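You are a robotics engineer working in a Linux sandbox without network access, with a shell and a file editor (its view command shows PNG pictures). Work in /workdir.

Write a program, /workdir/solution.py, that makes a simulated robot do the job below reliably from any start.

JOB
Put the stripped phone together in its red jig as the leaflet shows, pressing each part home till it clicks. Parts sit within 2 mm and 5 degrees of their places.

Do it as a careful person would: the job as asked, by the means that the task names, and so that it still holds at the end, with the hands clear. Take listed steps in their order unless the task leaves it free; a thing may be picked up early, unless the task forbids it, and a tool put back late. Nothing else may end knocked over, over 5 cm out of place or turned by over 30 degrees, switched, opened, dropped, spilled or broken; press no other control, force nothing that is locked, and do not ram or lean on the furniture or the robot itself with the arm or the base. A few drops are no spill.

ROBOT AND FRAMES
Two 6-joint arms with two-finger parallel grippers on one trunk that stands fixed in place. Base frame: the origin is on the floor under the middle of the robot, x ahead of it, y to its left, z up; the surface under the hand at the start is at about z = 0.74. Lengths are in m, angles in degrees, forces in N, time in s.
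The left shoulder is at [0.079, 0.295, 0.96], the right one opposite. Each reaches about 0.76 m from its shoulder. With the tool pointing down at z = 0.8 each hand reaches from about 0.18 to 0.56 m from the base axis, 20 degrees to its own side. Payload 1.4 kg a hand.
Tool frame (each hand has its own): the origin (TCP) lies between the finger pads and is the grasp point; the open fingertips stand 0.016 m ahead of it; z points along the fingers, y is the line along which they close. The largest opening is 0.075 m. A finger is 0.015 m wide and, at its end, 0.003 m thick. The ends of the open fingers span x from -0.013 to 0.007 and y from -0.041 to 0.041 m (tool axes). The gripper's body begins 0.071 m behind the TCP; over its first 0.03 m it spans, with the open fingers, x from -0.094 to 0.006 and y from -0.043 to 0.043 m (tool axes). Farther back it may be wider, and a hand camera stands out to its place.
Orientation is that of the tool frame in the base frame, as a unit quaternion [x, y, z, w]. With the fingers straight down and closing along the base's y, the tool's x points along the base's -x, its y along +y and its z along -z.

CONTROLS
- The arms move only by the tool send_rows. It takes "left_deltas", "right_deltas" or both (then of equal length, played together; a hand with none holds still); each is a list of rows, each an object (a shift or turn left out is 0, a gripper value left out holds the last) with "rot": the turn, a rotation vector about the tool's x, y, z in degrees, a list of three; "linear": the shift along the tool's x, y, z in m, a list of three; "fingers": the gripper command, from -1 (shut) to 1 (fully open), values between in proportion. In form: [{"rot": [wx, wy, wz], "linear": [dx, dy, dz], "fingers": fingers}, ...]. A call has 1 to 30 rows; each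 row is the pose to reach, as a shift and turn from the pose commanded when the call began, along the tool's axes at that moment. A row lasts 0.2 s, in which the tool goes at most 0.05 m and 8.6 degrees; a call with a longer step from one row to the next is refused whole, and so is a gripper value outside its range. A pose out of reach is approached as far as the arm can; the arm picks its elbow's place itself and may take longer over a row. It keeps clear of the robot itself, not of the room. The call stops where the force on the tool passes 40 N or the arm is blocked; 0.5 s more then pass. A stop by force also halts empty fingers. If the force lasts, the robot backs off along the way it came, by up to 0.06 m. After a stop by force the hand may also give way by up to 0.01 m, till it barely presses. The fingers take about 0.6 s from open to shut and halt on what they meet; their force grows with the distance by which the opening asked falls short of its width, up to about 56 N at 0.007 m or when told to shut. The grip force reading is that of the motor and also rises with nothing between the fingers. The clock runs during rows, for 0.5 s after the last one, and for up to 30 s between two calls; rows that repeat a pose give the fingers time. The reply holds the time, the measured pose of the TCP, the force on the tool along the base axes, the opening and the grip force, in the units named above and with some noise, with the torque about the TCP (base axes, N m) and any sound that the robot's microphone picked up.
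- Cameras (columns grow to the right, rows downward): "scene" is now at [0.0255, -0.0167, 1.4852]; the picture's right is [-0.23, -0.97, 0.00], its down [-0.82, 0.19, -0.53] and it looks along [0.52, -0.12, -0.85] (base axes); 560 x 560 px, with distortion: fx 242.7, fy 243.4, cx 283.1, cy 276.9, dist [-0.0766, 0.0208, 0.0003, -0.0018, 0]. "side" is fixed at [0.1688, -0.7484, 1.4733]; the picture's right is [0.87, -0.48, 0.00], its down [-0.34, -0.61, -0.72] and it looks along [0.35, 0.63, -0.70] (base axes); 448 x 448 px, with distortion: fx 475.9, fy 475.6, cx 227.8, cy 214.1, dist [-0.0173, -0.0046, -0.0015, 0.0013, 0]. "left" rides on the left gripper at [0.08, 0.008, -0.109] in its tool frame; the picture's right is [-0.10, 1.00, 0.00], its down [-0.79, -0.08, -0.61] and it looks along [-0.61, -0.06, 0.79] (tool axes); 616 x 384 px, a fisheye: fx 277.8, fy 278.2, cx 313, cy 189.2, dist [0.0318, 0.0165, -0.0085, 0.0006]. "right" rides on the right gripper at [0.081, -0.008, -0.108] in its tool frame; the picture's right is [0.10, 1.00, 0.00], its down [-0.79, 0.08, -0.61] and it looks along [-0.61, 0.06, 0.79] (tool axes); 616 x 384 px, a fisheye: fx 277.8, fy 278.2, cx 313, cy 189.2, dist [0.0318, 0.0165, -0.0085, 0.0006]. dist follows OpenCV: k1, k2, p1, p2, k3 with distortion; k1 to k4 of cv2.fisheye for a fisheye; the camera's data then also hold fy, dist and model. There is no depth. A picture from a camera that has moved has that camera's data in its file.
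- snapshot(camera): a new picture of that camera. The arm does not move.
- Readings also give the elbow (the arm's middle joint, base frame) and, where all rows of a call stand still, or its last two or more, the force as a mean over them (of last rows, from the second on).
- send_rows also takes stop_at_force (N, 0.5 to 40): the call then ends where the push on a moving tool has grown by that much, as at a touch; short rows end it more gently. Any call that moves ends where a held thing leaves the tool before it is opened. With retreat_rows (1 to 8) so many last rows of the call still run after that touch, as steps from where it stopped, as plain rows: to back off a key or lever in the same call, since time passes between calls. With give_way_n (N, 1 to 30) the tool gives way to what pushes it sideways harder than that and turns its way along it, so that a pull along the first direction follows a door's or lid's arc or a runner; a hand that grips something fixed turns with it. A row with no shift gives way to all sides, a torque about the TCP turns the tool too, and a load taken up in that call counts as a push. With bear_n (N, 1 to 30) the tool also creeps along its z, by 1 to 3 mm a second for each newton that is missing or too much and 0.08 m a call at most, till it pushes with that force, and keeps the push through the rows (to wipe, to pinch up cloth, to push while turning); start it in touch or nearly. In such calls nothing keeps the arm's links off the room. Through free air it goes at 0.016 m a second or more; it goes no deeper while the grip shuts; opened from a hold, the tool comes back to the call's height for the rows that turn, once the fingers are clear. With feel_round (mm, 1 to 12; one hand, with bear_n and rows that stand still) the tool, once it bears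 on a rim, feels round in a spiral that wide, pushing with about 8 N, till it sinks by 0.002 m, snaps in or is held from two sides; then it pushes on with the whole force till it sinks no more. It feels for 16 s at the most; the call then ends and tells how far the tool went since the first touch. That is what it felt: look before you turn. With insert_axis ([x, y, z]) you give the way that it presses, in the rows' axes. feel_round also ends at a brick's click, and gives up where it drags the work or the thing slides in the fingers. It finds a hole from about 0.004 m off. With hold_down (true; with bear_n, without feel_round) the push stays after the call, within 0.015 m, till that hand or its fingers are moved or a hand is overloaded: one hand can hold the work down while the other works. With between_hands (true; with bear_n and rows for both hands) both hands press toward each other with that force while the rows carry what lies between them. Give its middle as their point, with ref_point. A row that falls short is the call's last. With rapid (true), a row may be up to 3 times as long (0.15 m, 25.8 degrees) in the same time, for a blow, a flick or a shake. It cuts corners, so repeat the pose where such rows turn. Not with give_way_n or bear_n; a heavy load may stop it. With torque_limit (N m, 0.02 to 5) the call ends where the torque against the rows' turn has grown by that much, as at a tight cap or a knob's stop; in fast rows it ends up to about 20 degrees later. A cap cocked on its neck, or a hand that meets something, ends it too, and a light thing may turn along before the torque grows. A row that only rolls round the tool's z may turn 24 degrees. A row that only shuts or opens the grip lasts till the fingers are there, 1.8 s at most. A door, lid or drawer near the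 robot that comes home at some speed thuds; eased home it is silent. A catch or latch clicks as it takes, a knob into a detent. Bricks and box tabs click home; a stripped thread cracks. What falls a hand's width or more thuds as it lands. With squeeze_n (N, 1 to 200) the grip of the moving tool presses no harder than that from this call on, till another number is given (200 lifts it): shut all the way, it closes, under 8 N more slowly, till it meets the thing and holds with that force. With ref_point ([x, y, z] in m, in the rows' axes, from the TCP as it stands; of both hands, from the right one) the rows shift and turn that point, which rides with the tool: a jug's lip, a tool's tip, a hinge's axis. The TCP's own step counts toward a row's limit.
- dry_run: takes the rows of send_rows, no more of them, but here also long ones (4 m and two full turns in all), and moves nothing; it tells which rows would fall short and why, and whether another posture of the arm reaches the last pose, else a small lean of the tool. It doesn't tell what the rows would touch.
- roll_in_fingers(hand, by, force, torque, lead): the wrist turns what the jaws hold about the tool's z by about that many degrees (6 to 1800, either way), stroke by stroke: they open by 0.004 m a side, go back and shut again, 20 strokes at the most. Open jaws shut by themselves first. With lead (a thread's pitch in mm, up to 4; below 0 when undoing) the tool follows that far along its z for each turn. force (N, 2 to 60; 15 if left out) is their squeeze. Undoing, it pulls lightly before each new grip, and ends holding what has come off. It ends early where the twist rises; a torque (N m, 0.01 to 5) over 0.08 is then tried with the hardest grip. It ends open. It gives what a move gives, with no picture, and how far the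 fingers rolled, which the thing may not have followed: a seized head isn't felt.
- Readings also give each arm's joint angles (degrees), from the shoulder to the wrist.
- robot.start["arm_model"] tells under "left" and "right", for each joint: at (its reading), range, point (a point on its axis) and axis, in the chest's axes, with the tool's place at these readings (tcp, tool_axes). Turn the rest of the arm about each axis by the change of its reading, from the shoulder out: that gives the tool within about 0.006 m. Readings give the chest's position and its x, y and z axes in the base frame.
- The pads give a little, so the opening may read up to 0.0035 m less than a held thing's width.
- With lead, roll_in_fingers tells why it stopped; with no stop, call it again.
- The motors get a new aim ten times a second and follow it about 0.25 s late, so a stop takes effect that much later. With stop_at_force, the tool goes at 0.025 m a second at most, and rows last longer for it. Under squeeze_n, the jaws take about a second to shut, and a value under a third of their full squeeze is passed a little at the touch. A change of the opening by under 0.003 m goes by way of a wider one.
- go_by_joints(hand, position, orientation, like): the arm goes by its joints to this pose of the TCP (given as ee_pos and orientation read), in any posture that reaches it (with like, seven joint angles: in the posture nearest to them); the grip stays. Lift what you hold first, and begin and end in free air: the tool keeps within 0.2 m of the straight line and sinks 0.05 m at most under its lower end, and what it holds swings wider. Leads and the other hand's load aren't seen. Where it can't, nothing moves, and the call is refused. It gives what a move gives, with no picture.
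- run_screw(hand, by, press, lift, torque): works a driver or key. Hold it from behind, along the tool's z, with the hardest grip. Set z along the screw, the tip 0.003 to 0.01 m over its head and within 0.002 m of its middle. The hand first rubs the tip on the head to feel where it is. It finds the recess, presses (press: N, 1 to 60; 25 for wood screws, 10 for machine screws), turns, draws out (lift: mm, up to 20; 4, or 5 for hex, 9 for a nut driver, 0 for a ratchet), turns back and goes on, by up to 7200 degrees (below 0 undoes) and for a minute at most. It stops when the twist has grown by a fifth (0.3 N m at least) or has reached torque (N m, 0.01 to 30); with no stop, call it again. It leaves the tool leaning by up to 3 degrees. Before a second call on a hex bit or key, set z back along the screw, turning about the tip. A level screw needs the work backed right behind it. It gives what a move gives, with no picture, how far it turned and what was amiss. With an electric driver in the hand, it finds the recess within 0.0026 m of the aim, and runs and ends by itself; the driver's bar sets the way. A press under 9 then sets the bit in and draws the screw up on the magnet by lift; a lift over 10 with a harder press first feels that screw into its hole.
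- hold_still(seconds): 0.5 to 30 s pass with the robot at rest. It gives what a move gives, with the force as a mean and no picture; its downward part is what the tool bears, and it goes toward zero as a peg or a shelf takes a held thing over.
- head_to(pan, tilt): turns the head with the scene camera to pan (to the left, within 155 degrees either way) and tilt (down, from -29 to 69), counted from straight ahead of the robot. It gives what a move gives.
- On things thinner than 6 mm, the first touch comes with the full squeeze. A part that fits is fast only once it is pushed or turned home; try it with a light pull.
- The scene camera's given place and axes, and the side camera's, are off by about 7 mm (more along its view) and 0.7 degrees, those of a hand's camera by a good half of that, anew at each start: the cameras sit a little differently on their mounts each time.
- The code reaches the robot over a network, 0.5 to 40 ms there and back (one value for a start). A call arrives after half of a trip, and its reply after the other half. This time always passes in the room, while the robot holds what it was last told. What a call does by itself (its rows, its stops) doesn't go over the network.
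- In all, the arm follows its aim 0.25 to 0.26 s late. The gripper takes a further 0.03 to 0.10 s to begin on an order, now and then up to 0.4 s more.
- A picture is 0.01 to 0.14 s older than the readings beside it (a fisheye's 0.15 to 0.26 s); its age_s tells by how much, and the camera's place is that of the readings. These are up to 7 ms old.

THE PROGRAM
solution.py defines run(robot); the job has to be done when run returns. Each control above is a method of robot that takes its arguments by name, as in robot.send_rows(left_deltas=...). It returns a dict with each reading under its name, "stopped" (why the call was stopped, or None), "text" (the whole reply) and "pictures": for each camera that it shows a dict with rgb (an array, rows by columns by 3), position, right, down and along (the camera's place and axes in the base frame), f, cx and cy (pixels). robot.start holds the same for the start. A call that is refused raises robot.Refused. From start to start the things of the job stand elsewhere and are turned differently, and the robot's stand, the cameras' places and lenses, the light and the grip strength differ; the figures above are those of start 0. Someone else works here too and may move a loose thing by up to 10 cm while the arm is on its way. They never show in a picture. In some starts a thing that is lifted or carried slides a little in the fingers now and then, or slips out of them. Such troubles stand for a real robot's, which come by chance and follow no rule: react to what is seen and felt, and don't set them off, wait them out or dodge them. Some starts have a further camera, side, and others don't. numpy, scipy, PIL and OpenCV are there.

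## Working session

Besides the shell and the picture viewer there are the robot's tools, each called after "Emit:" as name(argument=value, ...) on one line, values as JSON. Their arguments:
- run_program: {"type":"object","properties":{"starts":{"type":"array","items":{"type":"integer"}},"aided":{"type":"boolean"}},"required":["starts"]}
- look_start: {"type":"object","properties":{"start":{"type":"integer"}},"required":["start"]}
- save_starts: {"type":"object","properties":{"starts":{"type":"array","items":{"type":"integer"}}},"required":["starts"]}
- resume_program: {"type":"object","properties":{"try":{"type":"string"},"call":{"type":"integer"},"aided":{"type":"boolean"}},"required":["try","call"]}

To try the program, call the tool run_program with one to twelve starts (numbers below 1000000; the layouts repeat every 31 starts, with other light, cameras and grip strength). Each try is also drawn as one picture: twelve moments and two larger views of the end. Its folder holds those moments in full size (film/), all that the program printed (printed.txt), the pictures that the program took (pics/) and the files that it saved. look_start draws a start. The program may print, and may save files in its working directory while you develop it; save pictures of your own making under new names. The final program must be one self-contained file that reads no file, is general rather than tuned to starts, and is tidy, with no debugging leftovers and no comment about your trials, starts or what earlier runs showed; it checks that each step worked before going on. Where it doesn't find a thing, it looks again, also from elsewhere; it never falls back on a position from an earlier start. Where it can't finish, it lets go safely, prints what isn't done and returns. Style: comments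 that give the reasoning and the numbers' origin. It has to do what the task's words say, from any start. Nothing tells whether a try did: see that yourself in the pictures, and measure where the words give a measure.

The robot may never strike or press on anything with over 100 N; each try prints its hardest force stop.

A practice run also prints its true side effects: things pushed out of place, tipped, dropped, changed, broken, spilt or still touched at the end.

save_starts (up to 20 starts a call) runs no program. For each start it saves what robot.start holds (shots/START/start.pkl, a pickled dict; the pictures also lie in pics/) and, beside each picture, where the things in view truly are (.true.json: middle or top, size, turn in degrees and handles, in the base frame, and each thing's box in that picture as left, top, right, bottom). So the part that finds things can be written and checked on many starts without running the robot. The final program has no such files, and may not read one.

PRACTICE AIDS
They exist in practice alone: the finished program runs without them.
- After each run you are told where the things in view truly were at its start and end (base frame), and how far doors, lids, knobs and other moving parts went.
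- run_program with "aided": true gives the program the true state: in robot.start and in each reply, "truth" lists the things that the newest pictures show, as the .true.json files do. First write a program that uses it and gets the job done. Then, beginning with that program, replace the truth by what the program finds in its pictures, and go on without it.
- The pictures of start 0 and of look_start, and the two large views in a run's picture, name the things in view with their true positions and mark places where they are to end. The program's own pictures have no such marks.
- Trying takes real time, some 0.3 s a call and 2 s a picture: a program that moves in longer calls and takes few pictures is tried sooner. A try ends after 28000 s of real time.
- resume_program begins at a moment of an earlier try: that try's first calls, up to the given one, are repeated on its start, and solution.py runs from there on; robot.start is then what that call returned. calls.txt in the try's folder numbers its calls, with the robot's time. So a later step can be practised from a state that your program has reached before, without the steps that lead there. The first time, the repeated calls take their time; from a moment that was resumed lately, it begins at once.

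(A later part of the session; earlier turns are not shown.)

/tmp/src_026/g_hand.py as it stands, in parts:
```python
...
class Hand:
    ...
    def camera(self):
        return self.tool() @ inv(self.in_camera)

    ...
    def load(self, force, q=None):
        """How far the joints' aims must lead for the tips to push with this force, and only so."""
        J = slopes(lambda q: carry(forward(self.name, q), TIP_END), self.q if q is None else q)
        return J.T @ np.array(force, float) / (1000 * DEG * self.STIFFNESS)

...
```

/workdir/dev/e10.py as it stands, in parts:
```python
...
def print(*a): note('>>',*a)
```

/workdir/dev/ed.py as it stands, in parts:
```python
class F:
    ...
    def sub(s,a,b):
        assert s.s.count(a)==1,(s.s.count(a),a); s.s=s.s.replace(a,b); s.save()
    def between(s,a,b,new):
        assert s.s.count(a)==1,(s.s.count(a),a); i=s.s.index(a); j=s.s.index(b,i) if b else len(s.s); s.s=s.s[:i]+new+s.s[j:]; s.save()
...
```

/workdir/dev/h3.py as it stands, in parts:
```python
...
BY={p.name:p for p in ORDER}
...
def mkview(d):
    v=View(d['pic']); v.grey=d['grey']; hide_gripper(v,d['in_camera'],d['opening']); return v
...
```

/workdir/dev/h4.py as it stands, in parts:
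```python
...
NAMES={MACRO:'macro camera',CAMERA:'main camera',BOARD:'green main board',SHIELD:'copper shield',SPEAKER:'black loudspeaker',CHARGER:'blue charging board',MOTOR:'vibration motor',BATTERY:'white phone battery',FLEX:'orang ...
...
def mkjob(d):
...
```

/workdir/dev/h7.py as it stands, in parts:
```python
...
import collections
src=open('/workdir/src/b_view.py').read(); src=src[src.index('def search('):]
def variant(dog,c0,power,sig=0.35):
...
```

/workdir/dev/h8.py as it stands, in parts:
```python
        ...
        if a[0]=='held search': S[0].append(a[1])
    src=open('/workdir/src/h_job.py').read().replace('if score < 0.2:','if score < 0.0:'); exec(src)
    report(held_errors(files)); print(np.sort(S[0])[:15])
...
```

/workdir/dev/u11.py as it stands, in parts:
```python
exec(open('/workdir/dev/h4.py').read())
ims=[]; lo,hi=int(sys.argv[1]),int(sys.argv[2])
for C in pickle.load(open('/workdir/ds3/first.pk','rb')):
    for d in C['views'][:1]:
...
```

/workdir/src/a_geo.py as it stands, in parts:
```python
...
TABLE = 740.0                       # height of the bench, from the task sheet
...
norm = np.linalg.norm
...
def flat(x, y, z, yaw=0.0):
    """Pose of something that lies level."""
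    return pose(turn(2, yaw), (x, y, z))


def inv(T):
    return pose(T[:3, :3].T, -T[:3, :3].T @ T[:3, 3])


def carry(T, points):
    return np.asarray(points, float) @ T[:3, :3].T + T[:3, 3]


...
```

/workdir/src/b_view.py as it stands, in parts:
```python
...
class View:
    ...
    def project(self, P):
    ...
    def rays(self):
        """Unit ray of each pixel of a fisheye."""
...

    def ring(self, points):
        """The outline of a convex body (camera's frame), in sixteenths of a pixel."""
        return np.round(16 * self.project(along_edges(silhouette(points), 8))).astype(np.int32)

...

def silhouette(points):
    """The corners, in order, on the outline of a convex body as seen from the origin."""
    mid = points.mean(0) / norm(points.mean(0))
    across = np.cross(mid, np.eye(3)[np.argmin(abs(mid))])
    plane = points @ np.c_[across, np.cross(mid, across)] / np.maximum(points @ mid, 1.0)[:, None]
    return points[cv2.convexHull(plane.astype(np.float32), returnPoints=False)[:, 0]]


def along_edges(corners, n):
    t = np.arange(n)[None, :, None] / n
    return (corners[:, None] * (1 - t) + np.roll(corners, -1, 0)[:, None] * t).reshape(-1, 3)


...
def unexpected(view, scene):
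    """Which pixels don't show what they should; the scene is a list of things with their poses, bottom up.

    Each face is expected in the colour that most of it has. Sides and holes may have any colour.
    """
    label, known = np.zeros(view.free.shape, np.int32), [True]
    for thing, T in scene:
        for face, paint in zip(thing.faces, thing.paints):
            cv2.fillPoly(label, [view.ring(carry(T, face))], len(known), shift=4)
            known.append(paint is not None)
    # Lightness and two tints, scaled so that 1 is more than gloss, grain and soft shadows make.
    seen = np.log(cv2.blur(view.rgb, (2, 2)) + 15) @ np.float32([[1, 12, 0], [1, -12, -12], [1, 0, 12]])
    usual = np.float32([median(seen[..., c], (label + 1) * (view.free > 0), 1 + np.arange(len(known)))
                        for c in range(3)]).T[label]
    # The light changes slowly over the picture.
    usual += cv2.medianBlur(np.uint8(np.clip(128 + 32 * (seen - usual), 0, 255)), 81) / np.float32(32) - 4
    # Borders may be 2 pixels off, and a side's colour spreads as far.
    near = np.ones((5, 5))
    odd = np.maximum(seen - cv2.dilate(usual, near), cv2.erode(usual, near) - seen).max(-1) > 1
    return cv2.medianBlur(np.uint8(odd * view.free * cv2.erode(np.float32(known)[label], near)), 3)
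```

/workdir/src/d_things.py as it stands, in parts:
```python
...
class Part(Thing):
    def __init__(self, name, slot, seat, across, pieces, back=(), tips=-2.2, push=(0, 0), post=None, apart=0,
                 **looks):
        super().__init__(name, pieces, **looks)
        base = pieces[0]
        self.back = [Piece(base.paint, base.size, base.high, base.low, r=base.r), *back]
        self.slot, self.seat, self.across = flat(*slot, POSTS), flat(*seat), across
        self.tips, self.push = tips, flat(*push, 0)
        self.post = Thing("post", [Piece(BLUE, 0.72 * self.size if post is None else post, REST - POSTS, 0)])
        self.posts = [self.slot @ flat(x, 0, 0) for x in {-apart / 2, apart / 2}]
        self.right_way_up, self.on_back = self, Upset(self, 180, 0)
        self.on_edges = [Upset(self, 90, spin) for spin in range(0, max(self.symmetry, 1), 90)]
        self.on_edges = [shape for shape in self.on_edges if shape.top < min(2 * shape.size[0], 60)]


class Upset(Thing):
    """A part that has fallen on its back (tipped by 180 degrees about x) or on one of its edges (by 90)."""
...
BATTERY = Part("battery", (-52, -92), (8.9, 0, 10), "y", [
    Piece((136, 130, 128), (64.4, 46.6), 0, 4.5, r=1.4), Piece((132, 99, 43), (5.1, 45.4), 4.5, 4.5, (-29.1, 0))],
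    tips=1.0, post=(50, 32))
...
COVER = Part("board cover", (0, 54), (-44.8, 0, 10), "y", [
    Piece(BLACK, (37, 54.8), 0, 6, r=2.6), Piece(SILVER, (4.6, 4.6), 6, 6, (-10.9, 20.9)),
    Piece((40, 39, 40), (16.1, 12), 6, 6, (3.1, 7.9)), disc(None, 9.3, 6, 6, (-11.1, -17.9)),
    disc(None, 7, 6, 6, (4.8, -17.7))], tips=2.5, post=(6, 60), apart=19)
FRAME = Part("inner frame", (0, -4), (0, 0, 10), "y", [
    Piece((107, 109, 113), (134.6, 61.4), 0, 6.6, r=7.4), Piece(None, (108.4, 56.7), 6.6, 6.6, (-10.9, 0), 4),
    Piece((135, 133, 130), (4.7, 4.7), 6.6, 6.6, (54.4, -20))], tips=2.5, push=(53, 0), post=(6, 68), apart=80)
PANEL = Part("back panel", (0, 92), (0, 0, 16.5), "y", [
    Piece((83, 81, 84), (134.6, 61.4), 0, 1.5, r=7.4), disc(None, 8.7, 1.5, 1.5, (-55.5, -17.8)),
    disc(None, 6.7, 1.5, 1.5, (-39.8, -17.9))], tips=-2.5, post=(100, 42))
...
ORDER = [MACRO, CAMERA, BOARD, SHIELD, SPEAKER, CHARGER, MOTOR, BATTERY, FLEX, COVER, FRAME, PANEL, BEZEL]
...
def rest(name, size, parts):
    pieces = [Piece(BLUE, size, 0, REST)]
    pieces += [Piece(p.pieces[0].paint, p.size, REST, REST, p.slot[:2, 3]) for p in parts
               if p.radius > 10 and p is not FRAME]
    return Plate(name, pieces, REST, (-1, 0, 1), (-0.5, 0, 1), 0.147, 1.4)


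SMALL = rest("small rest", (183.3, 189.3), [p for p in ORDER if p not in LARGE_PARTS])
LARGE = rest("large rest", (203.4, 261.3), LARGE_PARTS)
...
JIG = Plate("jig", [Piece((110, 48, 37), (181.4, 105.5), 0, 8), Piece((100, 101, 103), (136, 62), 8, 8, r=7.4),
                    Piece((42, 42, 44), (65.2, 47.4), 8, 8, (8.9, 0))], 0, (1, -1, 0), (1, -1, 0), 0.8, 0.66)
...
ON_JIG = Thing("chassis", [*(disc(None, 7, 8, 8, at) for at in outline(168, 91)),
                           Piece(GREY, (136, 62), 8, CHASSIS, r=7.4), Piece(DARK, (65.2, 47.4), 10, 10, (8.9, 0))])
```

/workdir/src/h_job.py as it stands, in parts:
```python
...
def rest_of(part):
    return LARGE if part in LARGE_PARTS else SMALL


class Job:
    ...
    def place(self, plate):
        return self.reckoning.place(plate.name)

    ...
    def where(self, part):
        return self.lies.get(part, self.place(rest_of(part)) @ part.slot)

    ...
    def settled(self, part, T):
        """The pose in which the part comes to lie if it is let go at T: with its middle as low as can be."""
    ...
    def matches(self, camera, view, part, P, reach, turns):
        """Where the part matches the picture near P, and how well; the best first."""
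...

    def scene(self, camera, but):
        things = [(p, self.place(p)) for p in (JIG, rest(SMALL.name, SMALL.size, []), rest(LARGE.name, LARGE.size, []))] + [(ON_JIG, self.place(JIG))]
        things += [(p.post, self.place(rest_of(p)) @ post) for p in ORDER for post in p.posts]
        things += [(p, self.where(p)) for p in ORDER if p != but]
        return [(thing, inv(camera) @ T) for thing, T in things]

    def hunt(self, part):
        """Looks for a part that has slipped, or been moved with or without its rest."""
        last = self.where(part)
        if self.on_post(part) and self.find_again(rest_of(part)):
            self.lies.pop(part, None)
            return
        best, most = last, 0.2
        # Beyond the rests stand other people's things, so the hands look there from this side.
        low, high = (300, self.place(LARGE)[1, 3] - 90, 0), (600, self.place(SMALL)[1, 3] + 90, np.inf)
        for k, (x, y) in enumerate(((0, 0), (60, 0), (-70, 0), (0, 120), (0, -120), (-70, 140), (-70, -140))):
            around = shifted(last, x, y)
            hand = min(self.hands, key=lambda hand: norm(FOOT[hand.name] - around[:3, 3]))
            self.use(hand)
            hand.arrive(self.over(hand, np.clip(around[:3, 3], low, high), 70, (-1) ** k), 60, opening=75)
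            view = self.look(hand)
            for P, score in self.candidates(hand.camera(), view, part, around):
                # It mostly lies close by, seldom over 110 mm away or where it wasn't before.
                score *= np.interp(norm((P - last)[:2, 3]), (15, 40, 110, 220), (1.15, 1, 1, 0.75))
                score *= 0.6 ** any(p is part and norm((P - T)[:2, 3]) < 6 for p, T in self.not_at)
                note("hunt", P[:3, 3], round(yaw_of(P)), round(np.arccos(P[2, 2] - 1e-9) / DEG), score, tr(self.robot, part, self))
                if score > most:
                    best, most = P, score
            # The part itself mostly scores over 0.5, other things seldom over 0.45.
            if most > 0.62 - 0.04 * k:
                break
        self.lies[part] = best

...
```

View /tmp/a.png

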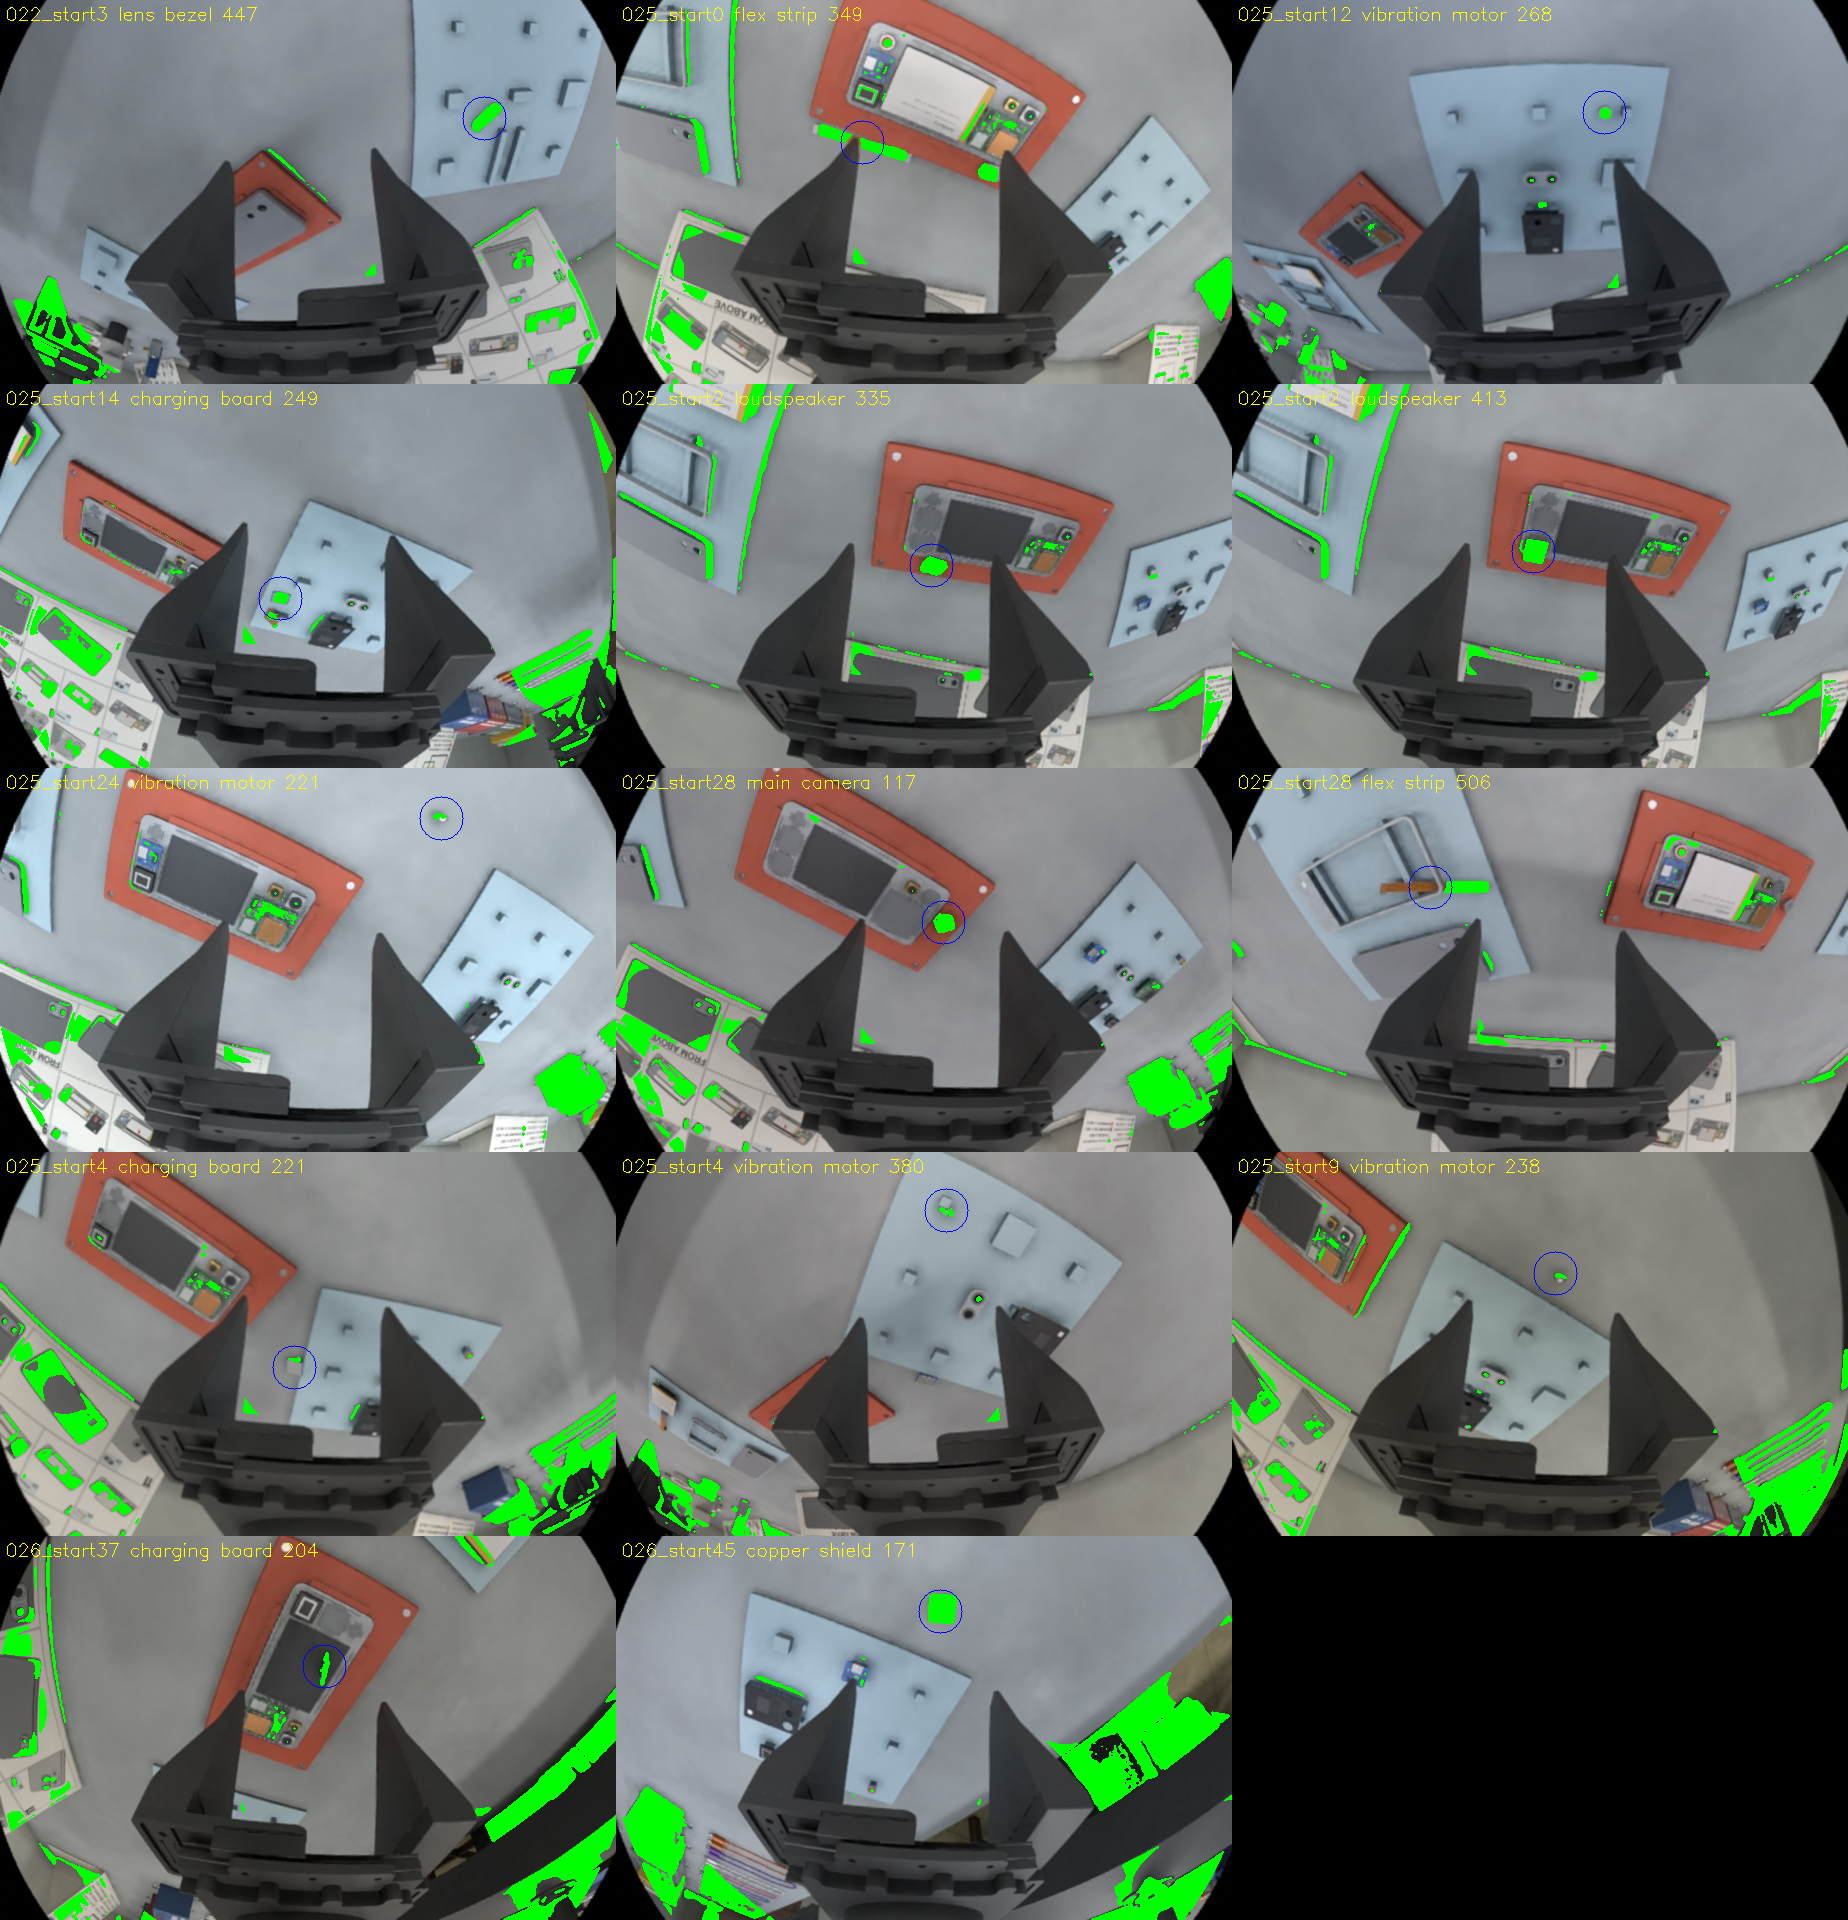

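```bash
cd /workdir; export OMP_NUM_THREADS=1 OPENBLAS_NUM_THREADS=1; python3 - <<'E'
exec(open('/workdir/dev/ed.py').read())
f=F('h_job.py')
f.between('''    def scene(self''','''    def hunt(self''','''    def strays(self, camera, view, part, way):
        """How the part might lie, also on its back or an edge, where something unexpected shows beside its way."""
        scene = [(JIG, self.place(JIG)), (ON_JIG, self.place(JIG))]
        scene += [(rest(p.name, p.size, []), self.place(p)) for p in (SMALL, LARGE)]
        scene += [(p.post, self.place(rest_of(p)) @ post) for p in ORDER for post in p.posts]
        scene += [(p, self.where(p)) for p in ORDER if p != part]
        odd = unexpected(view, [(thing, inv(camera) @ T) for thing, T in scene])
        count, blobs = cv2.connectedComponents(cv2.dilate(odd, np.ones((3, 3))))
        found = []
        for blob in ((blobs == k) & (odd > 0) for k in range(1, count)):
            ray = camera[:3, :3] @ view.rays()[blob].mean(0)
            spot = camera[:3, 3] + ray * (TABLE + 8 - camera[2, 3]) / min(ray[2], -0.1)
            if blob.sum() > 15 and norm(way - spot[:2], axis=1).min() < 45:
                found.append((blob, spot))
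        for blob, spot in sorted(found, key=lambda pair: -pair[0].sum())[:3]:
            for shape in (part, part.on_back, *part.on_edges):
                P, score = next(self.matches(camera, view, shape, self.settled(shape, flat(*spot)),
                                             4 + 0.7 * part.radius, 180))
                cover = view.cover(carry(inv(camera) @ P, np.vstack(shape.faces))) * view.free > 0
                yield shape, P, score, np.sum(cover & blob) / np.sum(cover | blob), np.sum(cover & blob) / np.sum(blob)

''')
f=F('b_view.py')
f.between('''    def ring(self''','''def silhouette''','''    def cover(self, points, margin=0):
        """The pixels that a convex body (camera's frame) covers."""
        cover = np.zeros(self.free.shape, np.uint8)
        ring = np.round(16 * self.project(along_edges(silhouette(points), 8))).astype(np.int32)
        cv2.fillPoly(cover, [ring], 1, shift=4)
        cv2.polylines(cover, [ring], True, 1, 2 * margin, shift=4)
        return cover > 0

    def hide(self, points, margin):
        self.free = self.free * ~self.cover(points, margin)


''')
f.sub("            cv2.fillPoly(label, [view.ring(carry(T, face))], len(known), shift=4)\n","            label[view.cover(carry(T, face))] = len(known)\n")
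f=F('d_things.py')
f.sub('''        self.on_edges = [Upset(self, 90, spin) for spin in range(0, max(self.symmetry, 1), 90)]
        self.on_edges = [shape for shape in self.on_edges if shape.top < min(2 * shape.size[0], 60)]
''','''        # Only small parts stay on an edge, and long ones only on a long one.
        spins = (0, 90) if self.symmetry > 90 and self.size[0] < 1.5 * self.size[1] else (0,)
        self.on_edges = [Upset(self, 90, spin) for spin in spins if self.radius < 30]
''')
E
cat > dev/u9.py <<'E'
exec(open('/workdir/dev/h4.py').read())
def nm(sh): return 'E' if sh.on_edge else 'B' if sh.upset else 'U'
half=int(sys.argv[1]); out=[]
for n,C in enumerate(pickle.load(open('/workdir/ds3/first.pk','rb'))):
    if n%2!=half: continue
    way=np.linspace(C['b'][:2],C['a'][:2],30)
    for k,d in enumerate(C['views'][:4]):
        p=d['p']=BY[d['part']]; t=d['truth'][NAMES[p]]; c=1e3*np.array(t['centre'])
        if p in (BATTERY,FRAME,PANEL,COVER): continue
        if t['tilt']<40 and k>0: continue
        job=mkjob(d); v=mkview(d); cam=d['camera']; t0=time.time()
        R=[(nm(sh),sc,norm(P[:2,3]-c[:2]),norm(way-P[:2,3],axis=1).min(),iou,pre) for sh,P,sc,iou,pre in job.strays(cam,v,p,way)]
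        out.append((d['run'],d['i'],p.name,t['tilt'],k,R))
        best=lambda R,s:max([(r[1],r[4],r[5]) for r in R if r[0]==s],default=(0,0,0))
        T=[r for r in R if r[2]<max(7,p.radius/2)]; Fa=sorted([r for r in R if r[2]>p.radius+3],key=lambda r:-r[1])
        print('%-6s %-7s %3d v%d i%d'%(d['run'][2:3]+'_'+d['run'][9:],p.name[-7:].replace(' ','_'),t['tilt'],k,d['i']),' '.join(s+'%2.0f/%2.0f/%2.0f'%tuple(100*np.array(best(T,s))) for s in 'UBE'),'false',Fa and '%s%.2f/%.2f d%.0f'%(Fa[0][0],Fa[0][1],Fa[0][4],Fa[0][3]),'%.0fs'%(time.time()-t0),flush=True)
pickle.dump(out,open(f'/tmp/u9_{half}.pk','wb'))
E
python3 dev/u9.py 0 > /tmp/u9_0.txt & python3 dev/u9.py 1 > /tmp/u9_1.txt; wait; cat /tmp/u9_?.txt | sort -k3,3n -s
```

```text
5_0    _camera   0 v0 i69 U48/82/83 B19/80/83 E22/30/37 false [] 1s
5_0    n_board   0 v0 i147 U50/79/92 B33/78/92 E 0/ 0/ 0 false E0.56/0.03 d51 19s
5_0    n_motor   0 v0 i285 U66/82/98 B17/65/86 E23/71/74 false [] 1s
5_12   _camera   0 v0 i89 U64/36/100 B52/36/100 E 0/ 0/ 0 false [] 2s
5_14   s_bezel   0 v0 i930 U72/13/100 B26/13/100 E26/ 0/ 1 false [] 6s
5_19   _camera   0 v0 i90 U65/80/83 B38/85/85 E32/62/63 false [] 2s
5_19   g_board   0 v0 i223 U68/78/91 B30/77/92 E 0/ 0/ 0 false [] 4s
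5_19   s_bezel   0 v0 i416 U81/10/100 B35/10/100 E 0/ 0/ 0 false [] 6s
5_2    _shield   0 v0 i288 U68/90/93 B73/91/94 E52/43/43 false E0.09/0.28 d26 11s
5_2    g_board   0 v0 i495 U57/88/94 B32/87/93 E 0/ 0/ 0 false [] 4s
5_24   speaker   0 v0 i155 U81/59/96 B43/55/91 E 0/ 0/ 0 false B0.24/0.07 d29 5s
5_25   _camera   0 v0 i35 U43/85/85 B21/84/85 E20/36/42 false [] 2s
5_25   speaker   0 v0 i252 U35/25/76 B41/25/77 E 8/11/100 false E0.04/0.00 d60 11s
5_25   n_motor   0 v0 i325 U72/70/83 B27/65/81 E54/88/95 false [] 1s
5_28   g_board   0 v0 i387 U62/85/92 B32/83/91 E 0/ 0/ 0 false [] 4s
5_4    n_board   0 v0 i106 U59/71/94 B36/64/90 E 0/ 0/ 0 false E0.37/0.00 d18 17s
5_4    s_bezel   0 v0 i792 U34/ 8/100 B65/ 7/100 E48/ 1/18 false [] 8s
5_9    _shield   0 v0 i118 U71/19/76 B69/20/79 E17/12/24 false [] 5s
5_0    _camera   0 v0 i41 U49/76/77 B25/77/78 E24/51/51 false [] 2s
5_0    _camera   0 v0 i113 U54/70/100 B22/70/100 E26/51/67 false [] 2s
5_0    _shield   0 v0 i188 U62/48/50 B62/48/50 E 0/ 0/ 0 false E0.25/0.03 d14 5s
5_12   _camera   0 v0 i35 U28/75/82 B31/73/80 E26/34/40 false [] 2s
5_14   _camera   0 v0 i38 U47/76/80 B34/78/81 E29/39/43 false [] 1s
5_19   _camera   0 v0 i37 U59/88/92 B25/75/85 E19/57/66 false [] 2s
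5_19   _shield   0 v0 i158 U78/91/96 B75/87/94 E45/59/60 false [] 3s
5_2    _camera   0 v0 i33 U 0/ 0/ 0 B 0/ 0/ 0 E 0/ 0/ 0 false [] 0s
5_2    _shield   0 v0 i300 U67/88/91 B70/85/89 E32/50/51 false [] 3s
5_2    x_strip   0 v0 i572 U63/94/95 B34/82/88 E 0/ 0/ 0 false U0.02/0.00 d66 8s
5_24   n_board   0 v0 i89 U60/82/97 B41/77/95 E 0/ 0/ 0 false [] 6s
5_24   x_strip   0 v0 i390 U64/41/89 B49/28/77 E 0/ 0/ 0 false B0.49/0.00 d33 8s
5_25   _shield   0 v0 i152 U46/ 5/44 B 0/ 0/ 0 E 0/ 0/ 0 false [] 4s
5_25   g_board   0 v0 i290 U59/77/90 B34/76/90 E 0/ 0/ 0 false [] 4s
5_28   _camera   0 v0 i41 U13/72/79 B26/82/86 E17/54/57 false E0.09/0.00 d25 3s
5_28   n_motor   0 v0 i425 U75/89/98 B23/89/98 E28/11/14 false [] 1s
5_4    _camera   0 v0 i73 U39/19/100 B46/18/100 E33/29/95 false [] 2s
5_4    _shield   0 v0 i143 U52/69/91 B59/63/85 E 0/ 0/ 0 false E0.07/0.00 d48 9s
5_9    n_board   0 v0 i88 U53/84/98 B35/78/94 E 0/ 0/ 0 false E0.24/0.01 d30 11s
5_9    g_board   0 v0 i203 U67/84/93 B32/82/93 E 0/ 0/ 0 false [] 4s
5_9    x_strip   5 v0 i417 U72/64/71 B38/59/66 E 0/ 0/ 0 false B0.53/0.00 d35 7s
5_9    s_bezel   5 v0 i628 U68/41/100 B72/40/100 E38/12/20 false [] 3s
5_28   _shield   8 v0 i288 U48/ 1/10 B46/ 2/26 E31/32/37 false E0.36/0.00 d8 5s
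5_12   x_strip  10 v0 i466 U64/51/75 B56/45/69 E 0/ 0/ 0 false B0.39/0.00 d25 8s
5_9    s_bezel  25 v0 i604 U35/14/100 B31/16/50 E 0/ 0/ 0 false E0.36/0.00 d41 6s
5_25   s_bezel  45 v0 i541 U78/44/56 B64/43/56 E54/47/64 false [] 3s
5_28   x_strip  59 v0 i506 U44/34/89 B28/28/78 E 0/ 0/ 0 false B0.47/0.00 d47 5s
5_28   x_strip  59 v1 i508 U47/34/87 B34/31/81 E 0/ 0/ 0 false B0.46/0.00 d47 7s
5_28   x_strip  59 v2 i510 U47/33/82 B38/31/75 E 0/ 0/ 0 false B0.50/0.00 d40 5s
5_28   x_strip  59 v3 i512 U38/29/67 B34/32/71 E 0/ 0/ 0 false [] 3s
2_3    s_bezel  90 v0 i447 U52/78/99 B56/76/98 E63/81/99 false E0.47/0.21 d28 6s
5_9    n_motor  90 v0 i238 U 3/28/100 B32/29/100 E36/40/100 false [] 1s
5_9    n_motor  90 v1 i240 U 3/29/98 B35/30/100 E38/35/100 false [] 1s
5_9    n_motor  90 v2 i242 U 3/17/100 B27/18/100 E30/34/100 false [] 1s
5_9    n_motor  90 v3 i245 U 0/ 0/ 0 B 0/ 0/ 0 E 0/ 0/ 0 false [] 0s
6_37   g_board  90 v0 i204 U 0/ 0/ 0 B 0/ 0/ 0 E 0/ 0/ 0 false [] 3s
6_37   g_board  90 v1 i207 U 0/ 0/ 0 B 0/ 0/ 0 E41/19/33 false [] 3s
6_37   g_board  90 v2 i209 U18/56/83 B20/60/87 E38/73/81 false E0.25/0.03 d22 4s
6_37   g_board  90 v3 i211 U 0/ 0/ 0 B 0/ 0/ 0 E 0/ 0/ 0 false [] 4s
5_24   n_motor  90 v0 i221 U 5/30/94 B35/33/100 E33/38/70 false [] 1s
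5_24   n_motor  90 v1 i223 U 9/45/99 B31/46/100 E42/61/100 false [] 1s
5_24   n_motor  90 v2 i225 U 5/24/86 B29/29/100 E34/36/86 false [] 1s
5_24   n_motor  90 v3 i227 U 4/40/96 B35/26/100 E34/30/63 false [] 1s
5_4    n_motor  90 v0 i380 U 2/36/92 B27/29/86 E39/56/91 false [] 1s
5_4    n_motor  90 v1 i382 U 2/19/100 B 0/ 0/ 0 E 0/ 0/ 0 false B0.43/0.00 d6 1s
5_4    n_motor  90 v2 i384 U 1/37/91 B23/ 6/21 E47/33/53 false [] 1s
5_4    n_motor  90 v3 i386 U 1/30/95 B 0/ 0/ 0 E41/41/89 false B0.25/0.01 d2 1s
5_4    g_board 163 v0 i221 U 0/ 0/ 0 B38/12/80 E 0/ 0/ 0 false E0.65/0.00 d19 4s
5_4    g_board 163 v1 i223 U 0/ 0/ 0 B 0/ 0/ 0 E 0/ 0/ 0 false [] 0s
5_4    g_board 163 v2 i225 U 0/ 0/ 0 B30/ 5/37 E 0/ 0/ 0 false E0.45/0.00 d22 4s
5_4    g_board 163 v3 i228 U 0/ 0/ 0 B 0/ 0/ 0 E 0/ 0/ 0 false B0.36/0.00 d32 4s
5_2    speaker 170 v0 i335 U26/84/92 B58/82/91 E16/76/92 false B0.30/0.03 d48 6s
5_2    speaker 170 v1 i337 U28/84/92 B61/80/90 E21/79/89 false E0.44/0.00 d21 8s
5_2    speaker 170 v2 i339 U25/74/85 B55/80/92 E 0/ 0/ 0 false [] 3s
5_2    speaker 170 v3 i341 U28/81/88 B56/87/94 E 0/ 0/ 0 false E0.47/0.00 d35 9s
5_28   _camera 170 v0 i117 U21/71/72 B63/73/73 E75/65/65 false [] 2s
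5_28   _camera 170 v1 i119 U21/75/79 B68/81/84 E62/68/69 false [] 2s
5_28   _camera 170 v2 i121 U20/74/78 B53/74/79 E46/79/81 false [] 2s
5_28   _camera 170 v3 i124 U 0/ 0/ 0 B 0/ 0/ 0 E 0/ 0/ 0 false [] 0s
5_14   g_board 180 v0 i249 U16/60/100 B55/58/100 E 0/ 0/ 0 false [] 5s
5_14   g_board 180 v1 i251 U 0/ 0/ 0 B 0/ 0/ 0 E 0/ 0/ 0 false [] 0s
5_14   g_board 180 v2 i253 U18/61/100 B63/60/100 E 0/ 0/ 0 false [] 5s
5_14   g_board 180 v3 i256 U 0/ 0/ 0 B 0/ 0/ 0 E 0/ 0/ 0 false [] 0s
5_0    x_strip 180 v0 i349 U 0/ 0/ 0 B 0/ 0/ 0 E 0/ 0/ 0 false B0.54/0.00 d62 7s
5_0    x_strip 180 v1 i351 U 0/ 0/ 0 B 0/ 0/ 0 E 0/ 0/ 0 false B0.57/0.00 d27 8s
5_0    x_strip 180 v2 i353 U37/ 0/ 0 B 0/ 0/ 0 E 0/ 0/ 0 false B0.63/0.00 d28 7s
5_0    x_strip 180 v3 i355 U 0/ 0/ 0 B 0/ 0/ 0 E 0/ 0/ 0 false B0.51/0.00 d28 8s
5_12   n_motor 180 v0 i268 U 9/58/100 B57/58/100 E57/70/95 false [] 1s
5_12   n_motor 180 v1 i270 U 8/56/100 B50/55/100 E50/67/100 false [] 1s
5_12   n_motor 180 v2 i272 U 7/56/100 B48/56/100 E45/69/97 false E0.34/0.00 d21 2s
5_12   n_motor 180 v3 i274 U 8/58/100 B47/58/100 E51/66/97 false B0.35/0.00 d25 2s
5_2    speaker 180 v0 i413 U29/84/91 B68/75/85 E52/73/81 false [] 3s
5_2    speaker 180 v1 i415 U29/82/90 B68/82/90 E61/ 0/ 0 false E0.49/0.06 d45 8s
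5_2    speaker 180 v2 i417 U28/84/89 B67/78/86 E 0/ 0/ 0 false [] 3s
5_2    speaker 180 v3 i419 U31/81/84 B68/80/83 E 0/ 0/ 0 false [] 3s
6_45   _shield 180 v0 i171 U70/92/93 B75/92/93 E 0/ 0/ 0 false [] 2s
```

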